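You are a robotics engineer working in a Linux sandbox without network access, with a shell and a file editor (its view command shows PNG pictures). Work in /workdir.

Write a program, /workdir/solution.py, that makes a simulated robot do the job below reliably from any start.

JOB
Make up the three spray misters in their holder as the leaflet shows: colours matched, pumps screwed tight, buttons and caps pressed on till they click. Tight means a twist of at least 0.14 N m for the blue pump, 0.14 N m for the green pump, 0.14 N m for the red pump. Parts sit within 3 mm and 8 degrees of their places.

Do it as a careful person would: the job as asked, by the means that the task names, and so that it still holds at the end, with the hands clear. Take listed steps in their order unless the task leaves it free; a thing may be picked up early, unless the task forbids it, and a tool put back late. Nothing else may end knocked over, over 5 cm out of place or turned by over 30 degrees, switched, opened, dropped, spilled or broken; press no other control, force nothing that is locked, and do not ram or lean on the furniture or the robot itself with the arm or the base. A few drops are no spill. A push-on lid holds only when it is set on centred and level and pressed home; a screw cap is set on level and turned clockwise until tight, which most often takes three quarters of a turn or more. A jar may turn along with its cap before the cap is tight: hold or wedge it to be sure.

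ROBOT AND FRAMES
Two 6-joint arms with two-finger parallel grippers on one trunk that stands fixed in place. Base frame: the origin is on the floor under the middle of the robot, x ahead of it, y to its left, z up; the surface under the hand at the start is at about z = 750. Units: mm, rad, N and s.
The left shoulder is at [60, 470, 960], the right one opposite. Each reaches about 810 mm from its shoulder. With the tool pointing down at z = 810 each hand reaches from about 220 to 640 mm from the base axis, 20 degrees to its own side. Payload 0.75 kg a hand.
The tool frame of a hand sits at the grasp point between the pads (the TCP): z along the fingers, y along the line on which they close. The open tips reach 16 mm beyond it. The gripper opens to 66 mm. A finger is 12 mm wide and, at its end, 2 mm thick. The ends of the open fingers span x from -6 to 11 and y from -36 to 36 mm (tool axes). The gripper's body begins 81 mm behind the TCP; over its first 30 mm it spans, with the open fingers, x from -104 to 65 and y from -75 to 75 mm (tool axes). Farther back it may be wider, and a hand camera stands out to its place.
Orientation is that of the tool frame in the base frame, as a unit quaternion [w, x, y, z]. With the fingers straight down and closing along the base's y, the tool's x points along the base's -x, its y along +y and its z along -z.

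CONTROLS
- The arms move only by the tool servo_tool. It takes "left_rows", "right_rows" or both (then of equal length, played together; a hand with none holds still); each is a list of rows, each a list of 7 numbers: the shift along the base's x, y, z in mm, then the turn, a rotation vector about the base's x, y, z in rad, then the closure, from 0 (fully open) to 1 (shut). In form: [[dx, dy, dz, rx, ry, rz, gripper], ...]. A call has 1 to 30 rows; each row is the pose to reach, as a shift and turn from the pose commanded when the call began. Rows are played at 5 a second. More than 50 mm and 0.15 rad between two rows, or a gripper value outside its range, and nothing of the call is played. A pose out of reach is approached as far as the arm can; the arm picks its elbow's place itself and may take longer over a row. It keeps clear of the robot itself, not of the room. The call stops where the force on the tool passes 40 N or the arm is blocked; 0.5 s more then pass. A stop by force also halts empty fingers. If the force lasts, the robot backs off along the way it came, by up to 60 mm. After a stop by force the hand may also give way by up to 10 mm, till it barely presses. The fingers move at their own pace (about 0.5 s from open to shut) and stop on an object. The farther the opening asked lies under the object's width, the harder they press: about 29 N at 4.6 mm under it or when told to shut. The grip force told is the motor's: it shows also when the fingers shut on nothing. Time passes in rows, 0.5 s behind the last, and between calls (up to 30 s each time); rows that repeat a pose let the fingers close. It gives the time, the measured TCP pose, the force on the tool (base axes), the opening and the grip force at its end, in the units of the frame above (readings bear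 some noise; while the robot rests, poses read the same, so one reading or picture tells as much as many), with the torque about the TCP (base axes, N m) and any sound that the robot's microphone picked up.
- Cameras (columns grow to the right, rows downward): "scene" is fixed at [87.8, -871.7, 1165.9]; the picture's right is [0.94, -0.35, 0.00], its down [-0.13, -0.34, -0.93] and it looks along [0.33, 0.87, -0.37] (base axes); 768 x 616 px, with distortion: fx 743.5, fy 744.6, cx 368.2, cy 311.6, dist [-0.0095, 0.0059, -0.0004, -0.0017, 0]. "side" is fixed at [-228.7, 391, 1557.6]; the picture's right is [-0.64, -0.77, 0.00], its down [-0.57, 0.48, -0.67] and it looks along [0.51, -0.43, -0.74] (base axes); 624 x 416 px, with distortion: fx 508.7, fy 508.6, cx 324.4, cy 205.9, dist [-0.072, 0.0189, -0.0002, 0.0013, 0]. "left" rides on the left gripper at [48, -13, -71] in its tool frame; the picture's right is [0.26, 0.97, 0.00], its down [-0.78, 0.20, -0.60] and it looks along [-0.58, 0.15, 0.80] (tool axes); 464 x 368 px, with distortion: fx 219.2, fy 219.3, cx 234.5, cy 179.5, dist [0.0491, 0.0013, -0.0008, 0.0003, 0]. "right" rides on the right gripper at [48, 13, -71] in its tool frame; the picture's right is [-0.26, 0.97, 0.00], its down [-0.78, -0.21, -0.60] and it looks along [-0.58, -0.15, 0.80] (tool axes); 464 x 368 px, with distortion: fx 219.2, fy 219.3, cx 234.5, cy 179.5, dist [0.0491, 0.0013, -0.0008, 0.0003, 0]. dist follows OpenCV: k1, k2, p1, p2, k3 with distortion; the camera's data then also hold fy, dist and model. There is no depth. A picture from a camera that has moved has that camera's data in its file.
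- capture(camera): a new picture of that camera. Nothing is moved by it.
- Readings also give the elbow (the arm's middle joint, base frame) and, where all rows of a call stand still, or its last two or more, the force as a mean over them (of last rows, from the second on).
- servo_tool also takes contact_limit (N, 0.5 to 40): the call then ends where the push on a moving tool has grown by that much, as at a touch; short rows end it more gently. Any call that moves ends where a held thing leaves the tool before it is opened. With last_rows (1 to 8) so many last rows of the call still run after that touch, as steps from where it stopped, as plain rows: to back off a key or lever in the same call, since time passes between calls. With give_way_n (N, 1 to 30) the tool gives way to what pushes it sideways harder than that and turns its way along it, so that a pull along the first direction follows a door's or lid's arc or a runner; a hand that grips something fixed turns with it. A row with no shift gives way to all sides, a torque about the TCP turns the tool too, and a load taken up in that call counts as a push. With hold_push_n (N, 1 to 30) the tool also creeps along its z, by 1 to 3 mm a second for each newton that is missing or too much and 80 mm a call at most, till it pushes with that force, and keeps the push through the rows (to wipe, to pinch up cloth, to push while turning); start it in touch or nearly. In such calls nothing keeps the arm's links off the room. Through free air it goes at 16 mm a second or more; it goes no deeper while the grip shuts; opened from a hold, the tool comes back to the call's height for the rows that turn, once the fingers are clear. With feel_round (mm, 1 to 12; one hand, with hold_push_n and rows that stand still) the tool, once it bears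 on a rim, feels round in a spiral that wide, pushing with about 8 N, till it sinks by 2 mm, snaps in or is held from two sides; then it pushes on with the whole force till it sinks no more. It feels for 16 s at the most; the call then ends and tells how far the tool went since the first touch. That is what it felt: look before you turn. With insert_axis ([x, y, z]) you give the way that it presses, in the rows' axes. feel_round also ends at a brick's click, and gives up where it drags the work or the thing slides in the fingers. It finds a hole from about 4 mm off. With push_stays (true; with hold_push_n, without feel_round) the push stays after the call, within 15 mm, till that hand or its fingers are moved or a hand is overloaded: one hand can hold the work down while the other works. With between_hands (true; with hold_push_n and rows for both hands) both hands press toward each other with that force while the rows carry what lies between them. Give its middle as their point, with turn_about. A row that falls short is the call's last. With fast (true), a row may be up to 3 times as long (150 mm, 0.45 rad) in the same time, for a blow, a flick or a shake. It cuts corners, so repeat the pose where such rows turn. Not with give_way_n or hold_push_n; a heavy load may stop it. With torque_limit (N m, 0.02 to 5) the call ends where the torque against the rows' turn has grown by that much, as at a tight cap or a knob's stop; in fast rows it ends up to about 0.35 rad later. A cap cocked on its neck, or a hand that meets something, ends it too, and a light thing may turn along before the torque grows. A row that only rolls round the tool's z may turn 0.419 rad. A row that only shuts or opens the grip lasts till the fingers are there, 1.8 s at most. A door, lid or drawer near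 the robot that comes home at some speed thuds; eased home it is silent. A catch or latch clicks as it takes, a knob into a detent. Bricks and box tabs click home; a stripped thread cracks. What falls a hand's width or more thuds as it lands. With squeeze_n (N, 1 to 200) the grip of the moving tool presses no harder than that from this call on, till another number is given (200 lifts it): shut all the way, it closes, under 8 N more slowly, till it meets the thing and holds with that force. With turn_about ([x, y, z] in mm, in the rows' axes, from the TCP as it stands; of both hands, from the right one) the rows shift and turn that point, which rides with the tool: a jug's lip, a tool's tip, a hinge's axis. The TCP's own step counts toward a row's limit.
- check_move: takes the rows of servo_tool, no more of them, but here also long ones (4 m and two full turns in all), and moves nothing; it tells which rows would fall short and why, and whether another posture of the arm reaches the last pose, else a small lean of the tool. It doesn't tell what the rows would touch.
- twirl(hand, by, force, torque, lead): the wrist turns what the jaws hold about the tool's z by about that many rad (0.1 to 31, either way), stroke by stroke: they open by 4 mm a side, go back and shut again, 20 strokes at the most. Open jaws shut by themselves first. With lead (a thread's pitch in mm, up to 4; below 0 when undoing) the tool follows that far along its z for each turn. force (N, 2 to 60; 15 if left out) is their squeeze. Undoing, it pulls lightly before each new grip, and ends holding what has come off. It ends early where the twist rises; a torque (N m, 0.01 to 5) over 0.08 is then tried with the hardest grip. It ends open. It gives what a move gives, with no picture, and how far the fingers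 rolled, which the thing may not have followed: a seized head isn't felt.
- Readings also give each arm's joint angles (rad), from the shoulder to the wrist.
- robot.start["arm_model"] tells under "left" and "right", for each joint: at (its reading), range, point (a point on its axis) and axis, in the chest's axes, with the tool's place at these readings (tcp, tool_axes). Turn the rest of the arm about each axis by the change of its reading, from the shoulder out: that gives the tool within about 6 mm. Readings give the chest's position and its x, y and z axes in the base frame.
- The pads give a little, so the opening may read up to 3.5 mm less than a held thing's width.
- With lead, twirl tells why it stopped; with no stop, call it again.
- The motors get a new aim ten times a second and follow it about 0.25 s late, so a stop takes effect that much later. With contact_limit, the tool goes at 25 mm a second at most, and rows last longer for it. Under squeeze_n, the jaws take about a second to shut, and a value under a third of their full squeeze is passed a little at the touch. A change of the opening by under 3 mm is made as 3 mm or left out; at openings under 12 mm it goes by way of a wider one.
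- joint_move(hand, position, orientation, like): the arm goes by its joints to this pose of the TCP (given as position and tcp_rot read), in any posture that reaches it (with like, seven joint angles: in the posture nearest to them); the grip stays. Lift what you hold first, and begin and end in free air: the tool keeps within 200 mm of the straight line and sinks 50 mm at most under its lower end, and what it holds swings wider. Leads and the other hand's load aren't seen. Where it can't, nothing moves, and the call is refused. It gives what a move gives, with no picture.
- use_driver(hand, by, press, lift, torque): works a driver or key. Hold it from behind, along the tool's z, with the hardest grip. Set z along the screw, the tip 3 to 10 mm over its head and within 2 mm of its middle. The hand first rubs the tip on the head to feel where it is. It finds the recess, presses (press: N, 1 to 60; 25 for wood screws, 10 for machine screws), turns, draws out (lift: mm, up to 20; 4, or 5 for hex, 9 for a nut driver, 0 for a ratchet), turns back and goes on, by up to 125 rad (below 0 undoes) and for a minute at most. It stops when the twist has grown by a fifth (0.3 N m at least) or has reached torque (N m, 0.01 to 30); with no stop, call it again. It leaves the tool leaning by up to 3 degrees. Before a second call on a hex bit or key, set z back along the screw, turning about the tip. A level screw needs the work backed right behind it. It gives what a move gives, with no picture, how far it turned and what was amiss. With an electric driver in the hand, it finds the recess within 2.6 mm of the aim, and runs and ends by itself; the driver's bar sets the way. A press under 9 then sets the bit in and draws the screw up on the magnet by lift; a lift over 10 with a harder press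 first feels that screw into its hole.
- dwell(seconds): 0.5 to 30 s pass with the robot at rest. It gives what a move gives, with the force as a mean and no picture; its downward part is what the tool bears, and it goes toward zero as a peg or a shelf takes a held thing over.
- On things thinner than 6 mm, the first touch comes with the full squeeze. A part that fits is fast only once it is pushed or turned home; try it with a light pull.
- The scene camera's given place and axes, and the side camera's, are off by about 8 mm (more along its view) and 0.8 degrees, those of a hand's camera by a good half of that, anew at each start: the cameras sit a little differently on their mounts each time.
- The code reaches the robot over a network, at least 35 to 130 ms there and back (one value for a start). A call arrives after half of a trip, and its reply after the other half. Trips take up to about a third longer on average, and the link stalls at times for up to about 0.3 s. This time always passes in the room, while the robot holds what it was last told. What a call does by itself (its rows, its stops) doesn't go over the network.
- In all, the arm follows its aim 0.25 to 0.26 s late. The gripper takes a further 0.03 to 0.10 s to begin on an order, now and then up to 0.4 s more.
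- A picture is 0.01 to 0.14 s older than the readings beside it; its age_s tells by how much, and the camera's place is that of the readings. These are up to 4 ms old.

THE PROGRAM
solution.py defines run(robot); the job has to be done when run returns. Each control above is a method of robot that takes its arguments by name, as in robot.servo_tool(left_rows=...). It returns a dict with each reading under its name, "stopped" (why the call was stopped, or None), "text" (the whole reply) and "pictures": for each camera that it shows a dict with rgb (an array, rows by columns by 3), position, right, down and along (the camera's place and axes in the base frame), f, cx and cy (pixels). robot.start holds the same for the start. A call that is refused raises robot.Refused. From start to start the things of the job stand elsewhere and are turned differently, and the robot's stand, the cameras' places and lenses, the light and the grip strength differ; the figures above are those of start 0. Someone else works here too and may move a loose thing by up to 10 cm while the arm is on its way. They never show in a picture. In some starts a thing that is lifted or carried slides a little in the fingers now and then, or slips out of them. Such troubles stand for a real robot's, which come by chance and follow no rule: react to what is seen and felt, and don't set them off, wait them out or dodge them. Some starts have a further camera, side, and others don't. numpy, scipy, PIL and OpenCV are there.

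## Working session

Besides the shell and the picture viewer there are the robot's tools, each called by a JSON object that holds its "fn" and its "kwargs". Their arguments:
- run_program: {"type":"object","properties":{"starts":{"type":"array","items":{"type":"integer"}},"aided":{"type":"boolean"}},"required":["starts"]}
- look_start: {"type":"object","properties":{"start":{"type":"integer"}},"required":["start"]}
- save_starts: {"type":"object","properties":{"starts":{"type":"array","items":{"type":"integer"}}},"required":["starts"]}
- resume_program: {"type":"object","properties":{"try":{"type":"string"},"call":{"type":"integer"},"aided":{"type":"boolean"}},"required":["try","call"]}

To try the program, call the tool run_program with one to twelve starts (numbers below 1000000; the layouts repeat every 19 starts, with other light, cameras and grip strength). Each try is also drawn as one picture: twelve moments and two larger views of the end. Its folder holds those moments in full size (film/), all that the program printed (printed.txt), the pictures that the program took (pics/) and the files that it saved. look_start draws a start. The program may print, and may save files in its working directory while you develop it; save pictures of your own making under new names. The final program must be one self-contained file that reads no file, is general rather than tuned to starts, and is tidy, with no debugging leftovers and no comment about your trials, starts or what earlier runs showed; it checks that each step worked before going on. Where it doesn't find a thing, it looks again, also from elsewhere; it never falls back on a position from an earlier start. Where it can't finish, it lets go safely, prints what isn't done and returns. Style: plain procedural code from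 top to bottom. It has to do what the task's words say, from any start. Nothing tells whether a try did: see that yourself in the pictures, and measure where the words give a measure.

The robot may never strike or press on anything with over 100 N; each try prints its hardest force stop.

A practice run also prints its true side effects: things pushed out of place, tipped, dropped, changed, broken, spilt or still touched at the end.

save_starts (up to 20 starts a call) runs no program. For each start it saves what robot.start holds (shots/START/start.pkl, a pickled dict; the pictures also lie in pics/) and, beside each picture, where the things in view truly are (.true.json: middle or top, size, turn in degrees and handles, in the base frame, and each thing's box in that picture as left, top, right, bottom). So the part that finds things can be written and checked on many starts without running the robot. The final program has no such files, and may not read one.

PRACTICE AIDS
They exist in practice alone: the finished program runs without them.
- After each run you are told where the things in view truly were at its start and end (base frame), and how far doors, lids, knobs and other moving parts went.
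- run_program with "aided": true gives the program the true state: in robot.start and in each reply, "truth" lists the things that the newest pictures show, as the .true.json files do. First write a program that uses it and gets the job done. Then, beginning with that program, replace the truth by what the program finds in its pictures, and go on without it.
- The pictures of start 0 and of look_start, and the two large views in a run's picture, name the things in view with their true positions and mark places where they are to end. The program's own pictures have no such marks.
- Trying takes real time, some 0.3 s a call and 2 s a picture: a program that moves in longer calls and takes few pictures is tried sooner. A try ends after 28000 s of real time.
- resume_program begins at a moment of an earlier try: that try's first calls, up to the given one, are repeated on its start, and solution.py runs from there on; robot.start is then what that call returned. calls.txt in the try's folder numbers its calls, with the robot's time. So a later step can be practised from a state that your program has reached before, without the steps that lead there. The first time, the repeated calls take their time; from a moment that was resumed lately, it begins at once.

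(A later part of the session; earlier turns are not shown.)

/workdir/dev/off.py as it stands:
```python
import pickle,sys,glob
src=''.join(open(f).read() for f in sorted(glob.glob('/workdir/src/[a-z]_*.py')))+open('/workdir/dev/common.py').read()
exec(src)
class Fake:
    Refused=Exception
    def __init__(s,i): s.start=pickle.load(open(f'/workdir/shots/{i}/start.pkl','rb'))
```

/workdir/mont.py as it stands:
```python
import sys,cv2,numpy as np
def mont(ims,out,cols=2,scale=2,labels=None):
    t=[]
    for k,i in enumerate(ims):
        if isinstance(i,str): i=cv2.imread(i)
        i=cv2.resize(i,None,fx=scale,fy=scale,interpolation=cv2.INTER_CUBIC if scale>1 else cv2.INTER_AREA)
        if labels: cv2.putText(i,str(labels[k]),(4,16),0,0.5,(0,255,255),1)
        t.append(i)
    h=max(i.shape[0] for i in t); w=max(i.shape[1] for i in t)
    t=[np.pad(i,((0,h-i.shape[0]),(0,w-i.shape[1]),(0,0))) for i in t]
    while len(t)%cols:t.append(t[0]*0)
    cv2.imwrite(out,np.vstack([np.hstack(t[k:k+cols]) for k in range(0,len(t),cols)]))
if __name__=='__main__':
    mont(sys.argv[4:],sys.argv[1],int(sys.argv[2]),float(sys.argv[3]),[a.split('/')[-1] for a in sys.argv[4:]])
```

View /workdir/runs/017_start19/film.png

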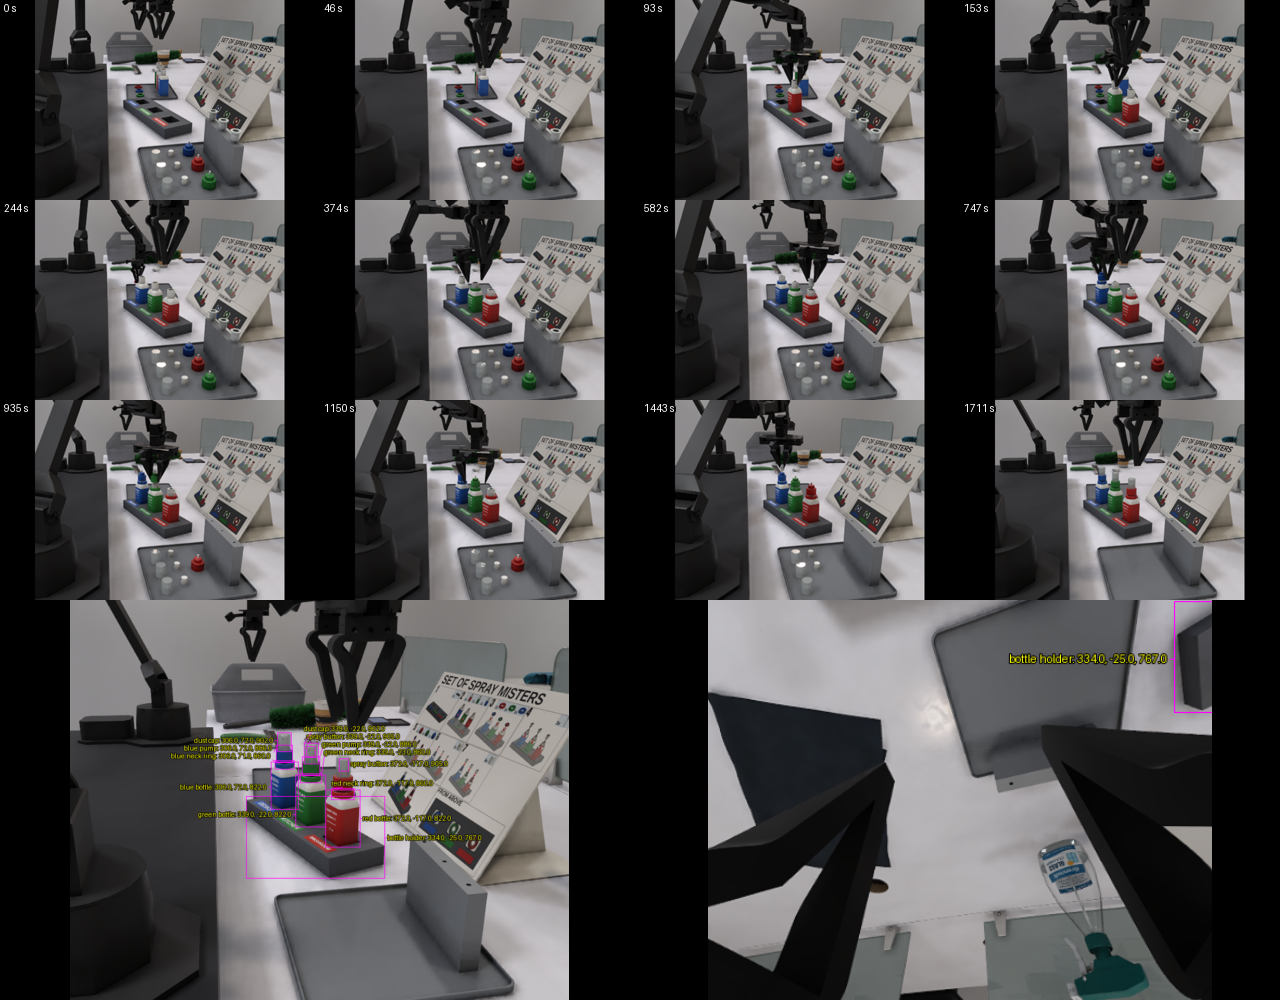

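```bash
cd /workdir; for s in 2 27 12; do echo == $s; grep -v -e " look " -e CHECKP -e "  step" -e "gap [0-9]" runs/017_start$s/log.txt | cut -c1-230 | head -120; done
```

```text
== 2
[11] FOUND hol[427,-34]4/0 pumR[442,-370]8/0 pumG[437,-442]8/0 pumB[447,-299]6/0 tub[498,-373]4/0 tub[502,-311]4/0 but[393,-356]4/0 but[389,-417]3/0 but[398,-295]3/0 cap[351,-314]2/0 tub[494,-434]3/0 cap[347,-375]1/0 cap[342,-436]
[22] FOUND hol[424,-34]10/0 pumR[439,-369]8/0 pumG[434,-441]8/0 pumB[444,-298]8/0 tub[495,-372]4/0 tub[499,-311]4/0 but[390,-355]4/0 but[386,-417]3/0 but[394,-294]3/0 cap[348,-313]2/0 tub[491,-433]3/0 cap[344,-374]1/0 cap[340,-436
[24] plan botB 0 left [-32.   0.]
[64] LOWERED botB -1.0 [ 0.7 -0.4  2.4]
[67] TRUTH blue bottle [356.  52. 847.] 1 -> [358.  51. 822.] 0
[67] plan botB 2 right [59.5 10. ]
[113] LOWERED botB -0.0 [1.2 0.7 1.9]
[116] TRUTH blue bottle [ 470. -115.  846.] 0 -> [ 471. -114.  822.] 0
[116] SEATED botB 0.4 0.2 ([471.0, -114.0, 822.0], -54.0, 0, [762.0, 882.0])
[116] plan botG 1 left [315.8  20. ]
[150] LOWERED botG -0.0 [ 4.  -9.2  0. ]
[153] TRUTH green bottle [413. -31. 839.] 1 -> [414. -31. 822.] 0
[153] SEATED botG 0.8 -0.2 ([414.0, -31.0, 822.0], -56.0, 0, [762.0, 882.0])
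[153] plan botR 0 left [-23.6   0. ]
[193] LOWERED botR 0.4 [-0.1  0.5  2.3]
[196] TRUTH red bottle [358.  50. 842.] 1 -> [358.  51. 822.] 0
[196] SEATED botR 0.8 1.6 ([358.0, 51.0, 822.0], -57.0, 0, [762.0, 882.0])
[196] plan rinB 0 left [-28.8   0. ]
[238] LOWERED rinB 0.4 [ 2.1 -2.3  4.6]
[241] plan rinB 2 right [59.5 10. ]
[289] LOWERED rinB 0.5 [3.2 2.9 8. ]
[293] SEATED rinB 0.2 1.0 ([472.0, -114.0, 860.0], -147.0, 0, [856.0, 865.0])
[293] plan rinG 1 left [-38.2  20. ]
[324] LOWERED rinG 25.9 [ 2.  -5.7  9.3]
[356] LOWERED rinG 26.5 [ 0.3 -0.9 11. ]
[388] LOWERED rinG 26.7 [-2.1  5.   8.9]
[413] LOWERED rinG 26.4 [-1.2  1.4 10. ]
[444] LOWERED rinG 25.6 [-2.8  3.9  9.3]
[449] SETBACK green ring it does not go onto its seat
[468] LOWERED rinG 20.1 [ 2.9 -3.4 11.6]
[474] TRUTH green neck ring [416. -33. 885.] 4 -> [417. -37. 905.] 24
[495] LOWERED rinG 20.8 [ 1.4 -0.3 10.2]
[523] LOWERED rinG 22.0 [-0.9  3.   9.4]
[547] LOWERED rinG 22.4 [-0.8  2.4  8.7]
[574] LOWERED rinG 21.3 [0.5 0.  9.8]
[579] SETBACK green ring it does not go onto its seat
[595] LOWERED rinG 20.3 [ 2.  -3.8  8.4]
[624] LOWERED rinG 22.3 [-3.2  5.1  9.5]
[649] LOWERED rinG 21.8 [-0.3  1.4 10. ]
[677] LOWERED rinG 20.2 [ 0.8  0.4 11. ]
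[706] LOWERED rinG 20.2 [-3.6  6.5  9.8]
[712] SETBACK green ring it does not go onto its seat
[729] LOWERED rinG 20.0 [ 2.9 -1.5  8.5]
[759] LOWERED rinG 21.0 [ 1.5 -1.2  8.7]
[787] LOWERED rinG 20.4 [ 1.4 -0.1  8.5]
[813] LOWERED rinG 20.4 [-2.3  4.7  8.1]
[839] LOWERED rinG 19.2 [ 2.6 -3.   9.4]
[845] SETBACK green ring it does not go onto its seat
[861] LOWERED rinG 20.0 [ 3.3 -4.9  8.8]
[888] LOWERED rinG 19.9 [ 2.8 -2.5  8.4]
[915] LOWERED rinG 20.3 [-0.2  0.3  9.4]
[940] LOWERED rinG 19.8 [0.6 0.7 9.3]
[967] LOWERED rinG 19.2 [ 2.7 -3.7 11.1]
[972] SETBACK green ring it does not go onto its seat
[991] LOWERED rinG 19.4 [ 2.  -1.8  9.9]
[1017] LOWERED rinG 19.9 [ 1.6 -2.  10.3]
[1047] LOWERED rinG 18.8 [ 3.2 -2.6 11.5]
[1058] LOWERED rinG 41.0 [ 0.  -0.1  1.9]
[1082] LOWERED rinG 20.2 [-2.2  3.7  8.5]
[1087] SETBACK green ring it does not go onto its seat
[1104] LOWERED rinG 20.0 [ 1.4 -3.5  8.6]
[1133] LOWERED rinG 21.1 [ 3.  -3.7  9.5]
[1152] LOWERED rinG 29.7 [ 2.9 -4.5  7.5]
[1176] LOWERED rinG 21.2 [ 3.8 -3.7 10.7]
[1201] LOWERED rinG 20.2 [ 2.2 -4.  11.5]
[1207] SETBACK green ring it does not go onto its seat
[1224] TRUTH green neck ring [371. 222. 806.] 20 -> [374. 221. 758.] 0
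== 27
[11] FOUND hol[497,50]6/0 pumR[546,-256]8/0 pumG[552,-327]6/0 pumB[541,-185]6/0 but[497,-250]3/0 but[502,-311]4/0 cap[454,-276]4/0 cap[449,-215]2/0 cap[459,-336]4/0 but[492,-190]2/0 tub[597,-190]1/0
[22] FOUND hol[498,48]12/0 pumR[547,-258]8/0 pumG[553,-329]6/0 pumB[541,-187]8/0 but[497,-251]5/0 but[502,-312]4/0 cap[455,-277]6/0 cap[450,-216]4/0 cap[460,-338]4/0 but[492,-191]4/0 tub[596,-192]3/0 rinG[457,305]8/0 rinB[454,376]
[22] DRAG left [497.8  47.9  -8. ] [357.8 -62.1 -93.9] 23 23 [662.6   2.7] [-97.   37.8  36. ]
[40] DRAGGING 25.2 [498.2  48.   -8. ] to [487.8  47.9 -13.7] [-1.9  1.5  4.9] ([489.0, 45.0, 767.0], -8.0, 0, [750.0, 784.0])
[42] DRAGGING 25.2 [494.3  54.7 -10.8] to [457.8  47.9 -30.9] [ 7.4 -6.7 -7.1] ([486.0, 52.0, 767.0], -11.0, 0, [750.0, 784.0])
[44] DRAGGING 27.2 [482.8  70.6 -18.2] to [427.8  47.9 -48.1] [ 8.7 -5.  -6.4] ([474.0, 69.0, 767.0], -19.0, 0, [750.0, 784.0])
[46] DRAGGING 30.9 [457.9  67.2 -32.9] to [397.8  47.9 -65.3] [ 8.2 -5.3 -3.3] ([449.0, 66.0, 767.0], -33.0, 0, [750.0, 784.0])
[49] HOLDER [457.5  67.1 -32.6] ([448.0, 65.0, 767.0], -33.0, 0, [750.0, 784.0])
[49] DRAG left [457.5  67.1 -32.6] [357.5 -62.9 -95.7] 19 19 [565.6   2.9] [-97.   37.8  36. ]
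[68] DRAGGING 25.2 [458.1  67.3 -32.7] to [427.5  67.1 -49.8] [ 0.9 -0.7  5.4] ([448.0, 65.0, 767.0], -33.0, 0, [750.0, 784.0])
[70] DRAGGING 27.2 [452.8  75.9 -37.1] to [397.5  57.1 -67. ] [ 6.4 -4.  -8.7] ([442.0, 74.0, 767.0], -37.0, 0, [750.0, 784.0])
[72] DRAGGING 30.6 [427.5  67.  -52.5] to [367.5  27.1 -84.2] [ 4.4 -0.5 -3.2] ([417.0, 65.0, 768.0], -53.0, 0, [750.0, 785.0])
[75] HOLDER [426.3  66.8 -52.4] ([416.0, 65.0, 767.0], -53.0, 0, [750.0, 784.0])
[75] DRAG left [426.3  66.8 -52.4] [356.3 -63.2 -92.6] 17 17 [488.9   1. ] [-97.   37.8  36. ]
[93] DRAGGING 25.2 [426.   66.9 -52.4] to [416.3  66.8 -58.2] [-3.9  4.9  3. ] ([416.0, 65.0, 767.0], -53.0, 0, [750.0, 784.0])
[95] DRAGGING 25.5 [425.2  66.6 -52.6] to [386.3  46.8 -75.4] [ 5.1 -5.3 -8.8] ([417.0, 65.0, 767.0], -53.0, 0, [750.0, 784.0])
[97] DRAGGING 30.3 [424.1  61.4 -56.2] to [356.3  16.8 -92.6] [-3.1  7.4 -0.2] ([415.0, 59.0, 767.0], -57.0, 0, [750.0, 784.0])
[100] HOLDER [422.8  60.  -56.4] ([415.0, 58.0, 767.0], -57.0, 0, [750.0, 784.0])
[100] DRAG left [422.8  60.  -56.4] [352.8 -60.  -90.8] 16 16 [452.1   0.8] [-97.   37.8  36. ]
[119] DRAGGING 25.2 [422.5  60.3 -56.4] to [392.8  50.  -73.6] [-0.7  0.6  6.2] ([415.0, 58.0, 767.0], -57.0, 0, [750.0, 784.0])
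[121] DRAGGING 28.6 [422.4  60.6 -56.7] to [362.8  20.  -90.8] [-6.6  8.7  0.9] ([415.0, 58.0, 767.0], -57.0, 0, [750.0, 784.0])
[123] DRAGGING 35.0 [396.2  25.4 -75.9] to [352.8 -10.  -96.5] [-0.6  6.2  0.1] ([388.0, 23.0, 767.0], -76.0, 0, [750.0, 784.0])
[126] HOLDER [395.9  25.4 -75.7] ([388.0, 23.0, 767.0], -76.0, 0, [750.0, 784.0])
[126] plan botR 1 left [-10.5   0. ]
[170] LOWERED botR -1.2 [ 4.5 -5.9  5.8]
[174] TRUTH red bottle [391.  24. 847.] 1 -> [392.  25. 822.] 0
[174] plan botR 0 right [55.6 10. ]
[219] LOWERED botR 2.1 [ 3.1  3.2 10.8]
[223] TRUTH red bottle [417. -74. 843.] 1 -> [416. -74. 822.] 0
[223] SEATED botR 0.5 0.0 ([416.0, -74.0, 822.0], -76.0, 0, [762.0, 882.0])
[223] plan botG 1 left [-1.5  0. ]
[270] LOWERED botG -0.0 [ 2.9 -4.3  1.5]
[273] TRUTH green bottle [391.  23. 843.] 1 -> [392.  23. 822.] 0
[273] SEATED botG 1.1 0.5 ([392.0, 23.0, 822.0], -76.0, 0, [762.0, 882.0])
[273] plan botB 2 left [-18.6   0. ]
[313] LOWERED botB -0.0 [ 0.5 -1.   1. ]
[316] TRUTH blue bottle [367. 121. 846.] 0 -> [368. 121. 822.] 0
[316] SEATED botB 0.6 0.6 ([368.0, 121.0, 822.0], -78.0, 0, [762.0, 882.0])
[316] plan rinR 1 left [-3.5  0. ]
[366] LOWERED rinR 1.5 [-1.5  2.   2.4]
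[369] plan rinR 0 right [55.4 10. ]
[421] LOWERED rinR 1.6 [0.9 0.2 6. ]
[426] SEATED rinR 0.4 1.1 ([416.0, -74.0, 860.0], -152.0, 0, [856.0, 865.0])
[426] plan rinG 1 left [-22.8   0. ]
[464] LOWERED rinG 20.8 [ 5.  -6.5 11.1]
[469] TRUTH green neck ring [393.  22. 885.] 1 -> [393.  23. 903.] 24
[485] TRUTH green neck ring [392.  24. 891.] 23 -> [391.  26. 884.] 10
[498] LOWERED rinG 1.3 [ 3.8 -5.3  3.3]
[501] SEATED rinG 0.1 1.3 ([392.0, 24.0, 860.0], -126.0, 0, [856.0, 865.0])
[501] plan rinB 2 left [-13.7   0. ]
[540] LOWERED rinB 1.5 [ 0.6 -1.3  1.3]
[543] SEATED rinB 0.1 1.0 ([369.0, 121.0, 860.0], -115.0, 0, [856.0, 865.0])
[543] plan tub 2 right [27.3 40. ]
[596] LOWERED tub 8.1 [2.8 3.8 5.7]
[601] TRUTH dip tube [369. 121. 939.] 0 -> [368. 121. 827.] 0
[601] SEATED tub 0.0 0.4 ([368.0, 121.0, 827.0], -54.0, 0, [770.0, 885.0])
[605] plan tub 1 right [16. 20.]
[648] SOUND ['heard: thud']
[650] TRUTH dip tube [ 606. -316.  955.] 6 -> [ 440. -386.  763.] 89
[650] SETBACK green tube its seat is out of reach with this grip
[656] plan tub 1 right [21.7 20. ]
[724] LOWERED tub 10.3 [ 4.4 -0.8  8.8]
[731] TRUTH dip tube [ 498. -152.  939.] 9 -> [407. -19. 790.] 86
[738] SETBACK green tube it is not to be seen on its seat
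[783] SETBACK green tube it is not to be found
[794] plan tub 1 right [34.4 20. ]
[799] SETBACK green tube it is not where it was
[841] SETBACK green tube it is not to be found
[864] STOPPED servo_tool stopped in row 1 (right hand): the arm was blocked; the commanded pose is now the measured one | t: 953.0 stops so far: 1 stopped in row 1 (right hand): the arm was blocked; the commanded pose is now the m
[864] SETBACK green tube stopped in row 1 (right hand): the arm was blocked; the commanded pose is now the measured one
[867] STOPPED servo_tool stopped in row 2 (right hand): the force on the tool passed its limit at 40 N (the readings are from after the stop); the commanded pose is now the measured one | t: 956.5 stops so far: 2, the hardest at 4
[867] SETBACK green tube stopped in row 2 (right hand): the force on the tool passed its limit at 40 N (the readings are from after the stop); the commanded pose is now the measured one
== 12
[11] FOUND hol[450,-4]6/0 pumR[477,-329]8/0 pumG[469,-401]8/0 pumB[484,-259]6/0 but[436,-254]4/0 but[429,-314]4/0 but[422,-375]4/0 cap[389,-270]4/0 cap[382,-331]4/0 cap[375,-392]4/0 tub[540,-274]1/0 tub[540,-274]1/0 tub[526,-396]2
[22] FOUND hol[457,-7]10/0 pumR[481,-333]8/0 pumG[472,-404]8/0 pumB[489,-263]8/0 but[441,-257]6/0 but[433,-317]4/0 but[426,-378]4/0 cap[394,-273]4/0 cap[386,-334]4/0 cap[379,-394]4/0 tub[544,-279]1/0 tub[544,-279]1/0 tub[529,-400]
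[22] DRAG left [457.   -7.4  71.9] [327.  -57.4  71.9] 15 15 [436.5   0. ] [-3.  37.8 36. ]
[42] DRAGGING 24.8 [456.6  -6.9  72. ] to [437.   -7.4  71.9] [-9.1 11.5  1.4] ([457.0, -7.0, 767.0], 72.0, 0, [750.0, 784.0])
[47] HOLDER [444.8  -0.4  72.5] ([445.0, 0.0, 767.0], 73.0, 0, [750.0, 784.0])
[47] DRAG right [444.8  -0.4  72.5] [334.8 -60.4  72.5] 14 14 [424.2   0. ] [ 3.  37.8 36. ]
[52] DRAG left [448.2   1.8  72.4] [328.2 -58.2  72.4] 14 14 [427.7   0. ] [-3.  37.8 36. ]
[58] SETBACK holder something is in the way of the hand
[60] DRAG left [448.    1.9  72.4] [328.  -58.1  72.4] 14 14 [427.2   0. ] [-3.  37.8 36. ]
[68] SETBACK holder something is in the way of the hand
[70] DRAG left [448.    1.8  72.4] [328.  -58.2  72.4] 14 14 [427.3   0. ] [-3.  37.8 36. ]
[92] DRAG left [452.    5.4  72.5] [332.  -64.6  72.5] 15 15 [429.9   0. ] [-3.  37.8 36. ]
[109] DRAG left [448.4   3.1  72.5] [328.4 -56.9  72.5] 14 14 [426.1   0. ] [-3.  37.8 36. ]
[133] DRAG left [449.8   4.   72.4] [329.8 -56.   72.4] 14 14 [427.4   0.1] [-3.  37.8 36. ]
[141] DRAG left [449.3   3.6  72.4] [329.3 -56.4  72.4] 14 14 [427.1   0. ] [-3.  37.8 36. ]
[149] DRAG left [449.2   3.5  72.4] [329.2 -56.5  72.4] 14 14 [427.   0.] [-3.  37.8 36. ]
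[177] DRAG left [448.8   4.2  72.3] [328.8 -55.8  72.3] 14 14 [425.3   0. ] [-3.  37.8 36. ]
[186] STOPPED servo_tool stopped in row 25 (left hand): the force on the tool passed its limit at 40 N (the readings are from after the stop) (hand on the other arm); the commanded pose is now the measured one | t: 222.4 left hand
[186] SETBACK blue bottle stopped in row 25 (left hand): the force on the tool passed its limit at 40 N (the readings are from after the stop) (hand on the other arm); the commanded pose is now the measured one
[188] DRAG left [448.7   4.   72.3] [328.7 -56.   72.3] 14 14 [425.4   0. ] [-3.  37.8 36. ]
[192] DRAG left [443.4   7.3  72.6] [333.4 -62.7  72.6] 14 14 [410.2   0. ] [-3.  37.8 36. ]
[206] STOPPED servo_tool stopped in row 4 (left hand): the force on the tool passed its limit at 40 N (the readings are from after the stop); the commanded pose is now the measured one | t: 242.2 stops so far: 2, the hardest at 40
[206] SETBACK blue bottle stopped in row 4 (left hand): the force on the tool passed its limit at 40 N (the readings are from after the stop); the commanded pose is now the measured one
[208] STOPPED servo_tool stopped in row 4 (left hand): the force on the tool passed its limit at 44 N (the readings are from after the stop); the commanded pose is now the measured one | t: 244.6 stops so far: 3, the hardest at 44
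[208] SETBACK blue bottle stopped in row 4 (left hand): the force on the tool passed its limit at 44 N (the readings are from after the stop); the commanded pose is now the measured one
[210] STOPPED servo_tool stopped in row 4 (left hand): the force on the tool passed its limit at 40 N (the readings are from after the stop); the commanded pose is now the measured one | t: 246.9 stops so far: 4, the hardest at 44
[210] SETBACK blue bottle stopped in row 4 (left hand): the force on the tool passed its limit at 40 N (the readings are from after the stop); the commanded pose is now the measured one
[212] DRAG left [443.5   7.4  72.6] [333.5 -62.6  72.6] 14 14 [410.4   0. ] [-3.  37.8 36. ]
[214] TRUTH blue bottle [515. 232. 817.] 8 -> [444. 195. 782.] 94
[218] SETBACK blue bottle something is in the way of the hand
[220] DRAG left [447.5   5.   71.6] [327.5 -55.   71.6] 13 13 [421.8   0.2] [-3.  37.8 36. ]
[221] STOPPED servo_tool stopped in row 10 (left hand): the force on the tool passed its limit at 40 N (the readings are from after the stop) (hand on the other arm); the commanded pose is now the measured one | t: 264.1 stops so 
[221] SETBACK blue bottle stopped in row 10 (left hand): the force on the tool passed its limit at 40 N (the readings are from after the stop) (hand on the other arm); the commanded pose is now the measured one
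[223] DRAG left [447.5   5.   71.6] [327.5 -55.   71.6] 13 13 [421.8   0.2] [-3.  37.8 36. ]
[230] SETBACK blue bottle something is in the way of the hand
```

```bash
cd /workdir; awk -F'[][]' '$2>=293 && $2<=530' runs/017_start2/log.txt | cut -c1-220; ls runs/017_start2/o03*.jpg
```

```text
[293] look r [ 473.7 -123.2  905.5] botB:0.94 rinB:0.88 
[293] SEATED rinB 0.2 1.0 ([472.0, -114.0, 860.0], -147.0, 0, [856.0, 865.0])
[293] CHECKPOINT ring1
[293] plan rinG 1 left [-38.2  20. ]
[296] look l [380.3 219.6 820.8] rinG:0.75 
[300] look l [380.6 218.  795.4] rinG:0.63 
[305] look l [380.6 218.1 778.7] rinG:0.67 
[309] gap 34.2
[310] look l [380.4 218.  773. ] rinG:0.68 gap 34.2 held p=[ 2.4 -0.1  9.2] ax=[-20.9  -0.1]
[312] look l [377.7 215.1 799.1] rinG:0.69 gap 34.2 held p=[ 2.6 -0.1  8.7] ax=[-21.1  -0.1]
[314] look l [416.8 -38.  912.8] rinG:0.71 botG:0.78 botB:0.90 rinB:0.86 gap 34.2 held p=[ 2.9 -0.2  8.1] ax=[-21.5  -0.3]
[316] look l [420.5 -35.7 908. ] rinG:0.60 botB:0.91 rinB:0.69 gap 34.2 held p=[ 3.1 -0.2  7.8] ax=[-21.6  -0.4]
[319] look l [417.5 -37.4 902.3] rinG:0.60 botG:0.71 botB:0.93 rinB:0.69 gap 34.2 held p=[ 3.2 -0.3  7.7] ax=[-21.7  -0.5]
[323] look l [418.  -38.1 899. ] rinG:0.62 botG:0.75 botB:0.93 rinB:0.72 gap 34.2 held p=[ 3.2 -0.3  7.6] ax=[-21.8  -0.6]
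[324] LOWERED rinG 25.9 [ 2.  -5.7  9.3]
[329] look l [419.3 -37.8 917.9] rinG:0.60 botG:0.65 botB:0.95 rinB:0.88 gap 34.2 held p=[ 3.2 -0.3  7.6] ax=[-22.   -0.6]
[332] look l [417.5 -37.5 905.5] rinG:0.58 botG:0.73 botB:0.93 rinB:0.66 gap 34.2 held p=[ 3.3 -0.3  7.4] ax=[-22.3  -0.7]
[338] look l [418.2 -36.5 901.4] rinG:0.58 botG:0.59 botB:0.91 rinB:0.65 gap 34.2 held p=[ 3.4 -0.4  7.3] ax=[-22.5  -0.8]
[345]    step [ -0.4   0.6 -28. ] drop 1.0 went 0.1 behind 9.7 F [ 4.6 -7.3  4.3]
[346]    step [ -0.3   0.6 -27.9] drop 0.9 went 0.2 behind 10.3 F [ 5.1 -7.2  4.7]
[347]    step [ -0.3   0.6 -27.7] drop 0.7 went -0.0 behind 11.0 F [ 5.  -6.3  5.7]
[348]    step [ -0.1   0.3 -27.8] drop 0.8 went -0.1 behind 11.6 F [ 3.5 -6.   4.7]
[349]    step [ -0.1   0.2 -27.9] drop 0.9 went 0.2 behind 12.2 F [ 5.1 -6.5  5.2]
[350]    step [  0.1   0.  -27.7] drop 0.7 went 0.2 behind 12.6 F [ 4.6 -7.   6.4]
[351] look l [418.1 -36.4 899.5] rinG:0.62 botG:0.58 botB:0.91 rinB:0.71 gap 34.2 held p=[ 3.4 -0.4  7.1] ax=[-22.6  -0.9]
[355]    step [ -0.1   0.3 -27.6] drop 3.0 went 0.3 behind 9.6 F [1.1 0.  8. ]
[356]    step [ -0.5   0.9 -27.4] drop 3.0 went 0.9 behind 11.2 F [ 0.3 -0.9 11. ]
[356] LOWERED rinG 26.5 [ 0.3 -0.9 11. ]
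[363] look l [419.5 -36.4 916.2] rinG:0.62 botG:0.58 botB:0.93 gap 34.2 held p=[ 3.4 -0.4  7.2] ax=[-22.7  -0.8]
[366] look l [419.  -35.8 909.7] rinG:0.60 botG:0.50 botB:0.94 rinB:0.82 gap 34.2 held p=[ 3.4 -0.4  7.3] ax=[-22.7  -0.8]
[373] look l [417.9 -35.7 902.2] rinG:0.58 botG:0.50 botB:0.92 rinB:0.67 gap 34.2 held p=[ 3.4 -0.4  7.3] ax=[-22.8  -0.9]
[377]    step [ -0.5   0.4 -28.6] drop 1.6 went 0.4 behind 9.7 F [ 5.2 -6.7  3.9]
[378]    step [ -0.7   0.  -28.1] drop 1.1 went -0.3 behind 10.7 F [ 3.7 -4.8  4. ]
[379]    step [ -0.9   0.3 -28.4] drop 1.4 went -0.1 behind 11.9 F [ 3.4 -4.7  3.5]
[380]    step [ -0.8   0.5 -28.5] drop 1.5 went 0.6 behind 12.6 F [ 4.  -5.5  5.4]
[381]    step [ -0.6   0.5 -27.9] drop 0.9 went 0.1 behind 13.2 F [ 4.2 -6.1  5.5]
[382]    step [ -0.7   0.5 -27.7] drop 0.7 went 0.0 behind 13.7 F [ 4.2 -5.2  5.5]
[383]    step [ -0.8   0.6 -27.7] drop 0.7 went 0.2 behind 14.1 F [ 3.8 -6.1  6.6]
[384] look l [418.2 -35.9 899.5] rinG:0.69 botG:0.48 botB:0.92 rinB:0.67 gap 34.2 held p=[ 3.4 -0.4  7.4] ax=[-22.8  -0.8]
[388]    step [ -0.2  -0.4 -27.2] drop 3.0 went 0.5 behind 9.1 F [-2.1  5.   8.9]
[388] LOWERED rinG 26.7 [-2.1  5.   8.9]
[393] look l [418.1 -37.1 916.4] rinG:0.71 botG:0.62 botB:0.94 rinB:0.94 gap 34.2 held p=[ 3.4 -0.4  7.5] ax=[-22.8  -0.8]
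[397] look l [418.2 -36.5 910.7] rinG:0.67 botG:0.56 botB:0.92 rinB:0.87 gap 34.2 held p=[ 3.4 -0.4  7.5] ax=[-22.8  -0.8]
[398]    step [  0.   -0.5 -38.4] drop 3.4 went -0.1 behind 10.0 F [ 1.7 -2.9  1.2]
[399]    step [ -1.1   0.  -38.5] drop 3.5 went 2.9 behind 10.0 F [ 1.5 -3.7  1. ]
[400]    step [ -0.8  -0.3 -35.6] drop 2.6 went 2.7 behind 9.5 F [ 3.2 -3.3  2.1]
[401]    step [ -0.4  -0.8 -32.9] drop 1.8 went 0.1 behind 10.9 F [ 1.7 -2.6  1. ]
[402]    step [ -0.   -0.4 -32.8] drop 1.8 went -0.0 behind 12.4 F [ 1.5 -1.2  0.8]
[403]    step [ -0.4   0.3 -32.8] drop 1.8 went 1.7 behind 12.2 F [ 0.5 -1.   0.6]
[404]    step [ -0.1  -0.3 -31.1] drop 1.8 went -0.0 behind 13.8 F [ 0.1 -2.4  2.3]
[405]    step [ -0.4   0.2 -31.1] drop 1.8 went 1.8 behind 13.5 F [ 1.6 -2.1  3.5]
[406] look l [418.5 -37.3 901.4] rinG:0.71 botG:0.44 botB:0.91 rinB:0.68 gap 34.2 held p=[ 3.4 -0.4  7.6] ax=[-22.8  -0.8]
[407]    step [ -0.4   0.5 -29. ] drop 1.8 went 0.1 behind 14.9 F [ 1.2 -1.7  3.6]
[408]    step [ -0.7   0.9 -29. ] drop 1.8 went 2.0 behind 14.5 F [ 3.6 -4.6  6.7]
[409] look l [418.9 -37.5 899.4] rinG:0.70 botG:0.48 botB:0.92 rinB:0.67 gap 34.2 held p=[ 3.4 -0.4  7.7] ax=[-22.8  -0.8]
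[413] LOWERED rinG 26.4 [-1.2  1.4 10. ]
[418] look l [418.6 -38.3 916. ] rinG:0.69 botG:0.62 botB:0.94 rinB:0.95 gap 34.2 held p=[ 3.4 -0.4  7.7] ax=[-22.8  -0.8]
[421] look l [419.6 -36.3 908. ] rinG:0.71 botG:0.48 botB:0.93 rinB:0.76 gap 34.2 held p=[ 3.4 -0.4  7.8] ax=[-22.8  -0.8]
[427] look l [419.6 -36.3 902.8] rinG:0.69 botG:0.48 botB:0.93 rinB:0.67 gap 34.2 held p=[ 3.4 -0.4  7.8] ax=[-22.8  -0.8]
[434]    step [ -0.7   0.4 -27.8] drop 0.8 went -0.0 behind 9.3 F [ 5.1 -6.8  3.9]
[435]    step [ -0.8   0.3 -27.9] drop 0.9 went 0.2 behind 9.8 F [ 4.6 -6.8  3.8]
[436]    step [ -0.7   0.1 -27.7] drop 0.7 went -0.1 behind 10.4 F [ 4.7 -6.2  4.9]
[437]    step [ -0.6   0.2 -27.7] drop 0.7 went 0.2 behind 10.8 F [ 4.2 -6.4  5.7]
[438] look l [419.7 -36.1 899.8] rinG:0.71 botB:0.92 rinB:0.67 gap 34.2 held p=[ 3.4 -0.4  7.8] ax=[-22.9  -0.8]
[443]    step [ -0.8   0.4 -26.5] drop 3.0 went 0.1 behind 10.7 F [-1.8  2.   7.4]
[444]    step [ -1.    0.8 -26.4] drop 3.0 went 0.8 behind 12.5 F [-2.8  3.9  9.3]
[444] LOWERED rinG 25.6 [-2.8  3.9  9.3]
[449] look l [420.  -37.7 915.8] rinG:0.67 botG:0.63 botB:0.94 rinB:0.95 gap 34.2 held p=[ 3.3 -0.4  7.9] ax=[-22.9  -0.7]
[449] SETBACK green ring it does not go onto its seat
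[452] look l [420.7 -36.  916.3] rinG:0.67 botG:0.62 botB:0.95 gap 34.2 held p=[ 3.3 -0.4  7.9] ax=[-22.9  -0.7]
[454] look l [418.7 -35.8 909.9] rinG:0.67 botG:0.52 botB:0.93 rinB:0.75 gap 34.2 held p=[ 3.3 -0.4  8. ] ax=[-23.   -0.7]
[459] look l [418.4 -36.3 901. ] rinG:0.67 botG:0.52 botB:0.92 rinB:0.69 gap 34.2 held p=[ 3.3 -0.4  8. ] ax=[-23.   -0.7]
[462] look l [418.7 -36.8 900.1] rinG:0.62 botG:0.46 botB:0.91 rinB:0.72 gap 34.2 held p=[ 3.3 -0.4  8. ] ax=[-23.1  -0.7]
[468] LOWERED rinG 20.1 [ 2.9 -3.4 11.6]
[474] TRUTH green neck ring [416. -33. 885.] 4 -> [417. -37. 905.] 24
[474] look l [420.6 -40.3 920.3] rinG:0.17 botG:0.62 botB:0.95 gap 34.2 held p=[ 3.3 -0.4  8. ] ax=[-23.1  -0.7]
[478]    step [ -0.8   0.2 -40.8] drop 4.2 went -0.1 behind 9.5 F [ 2.8 -3.6  1.2]
[480] look l [418.  -35.3 906. ] rinG:0.23 botG:0.48 botB:0.94 rinB:0.75 gap 34.2 held p=[ 3.3 -0.4  8. ] ax=[-23.1  -0.7]
[484]    step [ -0.1  -0.  -31.4] drop 1.8 went -0.1 behind 9.7 F [ 0.8 -0.7  0.8]
[485]    step [ -0.3   0.4 -31.4] drop 1.8 went -0.0 behind 11.2 F [ 1.8 -1.4  2.5]
[487] look l [417.6 -35.  899.4] rinG:0.24 botG:0.50 botB:0.91 rinB:0.67 gap 34.2 held p=[ 3.3 -0.4  8. ] ax=[-23.1  -0.7]
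[488] look l [417.7 -35.  899.4] rinG:0.29 botG:0.50 botB:0.91 rinB:0.64 gap 34.2 held p=[ 3.3 -0.4  8. ] ax=[-23.1  -0.7]
[494]    step [ -1.3   1.3 -22.4] drop 3.0 went 1.1 behind 9.9 F [-2.8  6.5  6.3]
[495]    step [ -0.7   0.9 -21.3] drop 3.0 went 0.4 behind 12.0 F [ 1.4 -0.3 10.2]
[495] LOWERED rinG 20.8 [ 1.4 -0.3 10.2]
[500] look l [420.  -38.5 915.3] rinG:0.10 botG:0.61 botB:0.94 gap 34.2 held p=[ 3.3 -0.4  8. ] ax=[-23.1  -0.7]
[502] look l [419.1 -37.2 911.1] rinG:0.12 botG:0.54 botB:0.94 rinB:0.86 gap 34.2 held p=[ 3.3 -0.4  8. ] ax=[-23.1  -0.7]
[510] look l [418.5 -34.8 902.8] rinG:0.21 botG:0.46 botB:0.92 rinB:0.59 gap 34.2 held p=[ 3.3 -0.4  8. ] ax=[-23.1  -0.7]
[515] look l [417.4 -33.9 897.2] rinG:0.25 botG:0.52 botB:0.88 rinB:0.64 gap 33.9 held p=[ 3.3 -0.4  8. ] ax=[-23.1  -0.7]
[521]    step [ -1.6   1.1 -22.4] drop 3.0 went -0.4 behind 10.7 F [0.8 0.7 5. ]
[522]    step [ -2.3   2.7 -22.8] drop 3.0 went 2.1 behind 11.1 F [ 3.9 -3.3  9.4]
[523]    step [ -2.3   2.5 -20.7] drop 3.0 went -1.4 behind 13.7 F [-0.9  3.   9.4]
[523] LOWERED rinG 22.0 [-0.9  3.   9.4]
[529] look l [418.3 -36.9 916.6] rinG:0.10 botG:0.58 botB:0.94 gap 33.9 held p=[ 3.3 -0.4  8. ] ax=[-23.1  -0.7]
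runs/017_start2/o0300.jpg
runs/017_start2/o0305.jpg
runs/017_start2/o0310.jpg
runs/017_start2/o0312.jpg
runs/017_start2/o0314.jpg
runs/017_start2/o0316.jpg
runs/017_start2/o0319.jpg
runs/017_start2/o0323.jpg
runs/017_start2/o0329.jpg
runs/017_start2/o0332.jpg
runs/017_start2/o0338.jpg
runs/017_start2/o0351.jpg
runs/017_start2/o0363.jpg
runs/017_start2/o0366.jpg
runs/017_start2/o0373.jpg
runs/017_start2/o0384.jpg
runs/017_start2/o0393.jpg
runs/017_start2/o0397.jpg
```

```bash
cd /workdir; python mont.py /tmp/m.jpg 2 0.9 runs/017_start2/o0310.jpg runs/017_start2/o0314.jpg runs/017_start2/o0323.jpg runs/017_start2/o0474.jpg; ls runs/017_start2/pics | head -5; cat dev/replay.py dev/t_bias.py
```

```text
000_left.json
000_left.png
000_right.json
000_right.png
000_scene.json
exec(open('/workdir/dev/off.py').read())
import json, os
def pics_of(run):
    calls = [l.split() for l in open(run + '/calls.txt')]
    caps = [int(c[0]) for c in calls if c[3].startswith('capture')]
    files = sorted(f for f in glob.glob(run + '/pics/*.png') if not os.path.basename(f).startswith('000'))
    assert len(files) == len(caps), (len(files), len(caps))
    return dict(zip(caps, files))
def view_of(w, f, gap=None):
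    hand = w.hands['right' in os.path.basename(f)]
    j = json.load(open(f[:-4] + '.json'))
    cam = pose(j['position'], Rotation.from_matrix(np.transpose([j['right'], j['down'], j['along']])).as_matrix())
    l = hand.lens
    nominal = inv(hand.tool) @ pose(l['position'], Rotation.from_matrix(np.transpose([l['right'], l['down'], l['along']])).as_matrix())
    T = cam @ inv(nominal)
    q = joints_for(hand, T, -.2)
    hand.q = solve_joints(hand, T, q if q is not None else hand.q, chain)
    if gap: hand.gap = gap
    rgb = cv2.imread(f)[..., ::-1].copy()
    return Record(hand=hand, rgb=rgb, image=channels(rgb), blind=blind_spots(hand))
def checkpoints(run):
    return sorted(((pickle.load(open(f, 'rb'))[1], f) for f in glob.glob(run + '/ck_*.pkl')))
exec(open('/workdir/dev/replay.py').read())
from collections import defaultdict
def label(kind, e):
    if kind == 'holder': return 'holder ' + ('label' if e[9] < 3 else 'rim' if abs(e[0]) > 150 or abs(e[1]) > 49 else 'pocket')
    if kind == 'bottle' and e[9] < 3: return 'sleeve ' + ('side' if abs(e[5]) > .5 else 'top' if e[2] > 40 else 'foot')
    if abs(e[5]) > .5: return f'{kind} side r{np.hypot(*e[:2]):.0f}'
    return f'{kind} r{np.hypot(*e[:2]):.1f} z{e[2]:.1f}'
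for run in sys.argv[1:]:
    pics = pics_of(run); names = {}; H = np.zeros((80, 80)); g = np.zeros(80); cnt = defaultdict(int)
    cks = checkpoints(run)
    for n, f in cks[2:]:
        for m in [n] + [k for k in pics if k < n][-12:] * ('pump' in f and 'pump2' not in f or 'button2' in f):
            if m not in pics: continue
            w = pickle.load(open(f, 'rb'))[0]
            h = w.hands['right' in os.path.basename(pics[m])]
            v = view_of(w, pics[m], None if m == n else 38)
            if m != n and m < n - 35: continue
            for t in w.things:
                if t.kind == 'bottle' and t.parent is w.holder: t.T[2, 3] = 12.
            cam = camera_of(h)
            ts = [t for t in w.things if root_of(t) is w.holder]
            near = min((t for t in ts if t.kind == 'bottle'), key=lambda t: np.linalg.norm(place_of(t)[:2, 3] - place_of(h)[:2, 3]))
            ts = [w.holder, near] + [t for t in ts if t.parent is near]
            prior = np.r_[[4.] * 3, [.02] * 3, 1, 1, .01, .004, .004, .03]
            x = np.zeros(12)
            for reach in 4, 3, 2, 2:
                rows, res, wt, lab = [], [], [], []
                for t in ts:
                    T = place_of(t); E, sh = visible_edges(w, v, t.kind, t.colour, T, t)
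                    if len(E) < 5: continue
                    P0 = place_of(near)[:3, 3]; C0 = cam[:3, 3]
                    if t is not w.holder: T = nudged(T, carried(T[:3, 3] - P0) @ x[6:])
                    T = nudged(T, carried(T[:3, 3] - C0) @ x[:6])
                    at, nr, gain = in_picture(h.lens, inv(cam) @ T, E); gain = gain @ cam[:3, :3].T
                    miss, clear = find_edges(v.image, at, nr, E[:, 9], reach)
                    P = apply(T, E[:, :3])
                    J = np.c_[gain, np.cross(P - C0, gain), np.c_[gain, np.cross(P - P0, gain)] * (t is not w.holder)]
                    rows.append(np.c_[J, (gain * (E[:, 6:9] @ T[:3, :3].T)).sum(1)]); res.append(miss + J @ x); wt.append(clear * E[:, 10] / (1 + (2 * miss / reach) ** 2) / .5 ** 2)
                    lab += [label(t.kind, e) for e in E]
                if not rows: break
                A, r, W = np.vstack(rows), np.concatenate(res), np.concatenate(wt); J = A[:, :12]
                N = J.T * W @ J + np.diag(1 / prior ** 2); x = np.linalg.solve(N, J.T * W @ r)
            if sum(l.startswith('holder') for l in lab) < 60: continue
            B = np.zeros((len(r), 80))
            for i, l in enumerate(lab): B[i, names.setdefault(l, len(names))] = A[i, 12]; cnt[l] += W[i] > 1
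            K = np.linalg.solve(N, J.T * W @ B)
            H += B.T * W @ B - (B.T * W @ J) @ K; g += B.T * W @ r - K.T @ (J.T * W @ r)
    C = np.linalg.inv(H + np.eye(80) / .7 ** 2); d = C @ g
    print(run)
    for l, i in sorted(names.items()): print(f'  {l:26s} {d[i]:+.2f} +-{C[i, i] ** .5:.2f} n={cnt[l]}')
```

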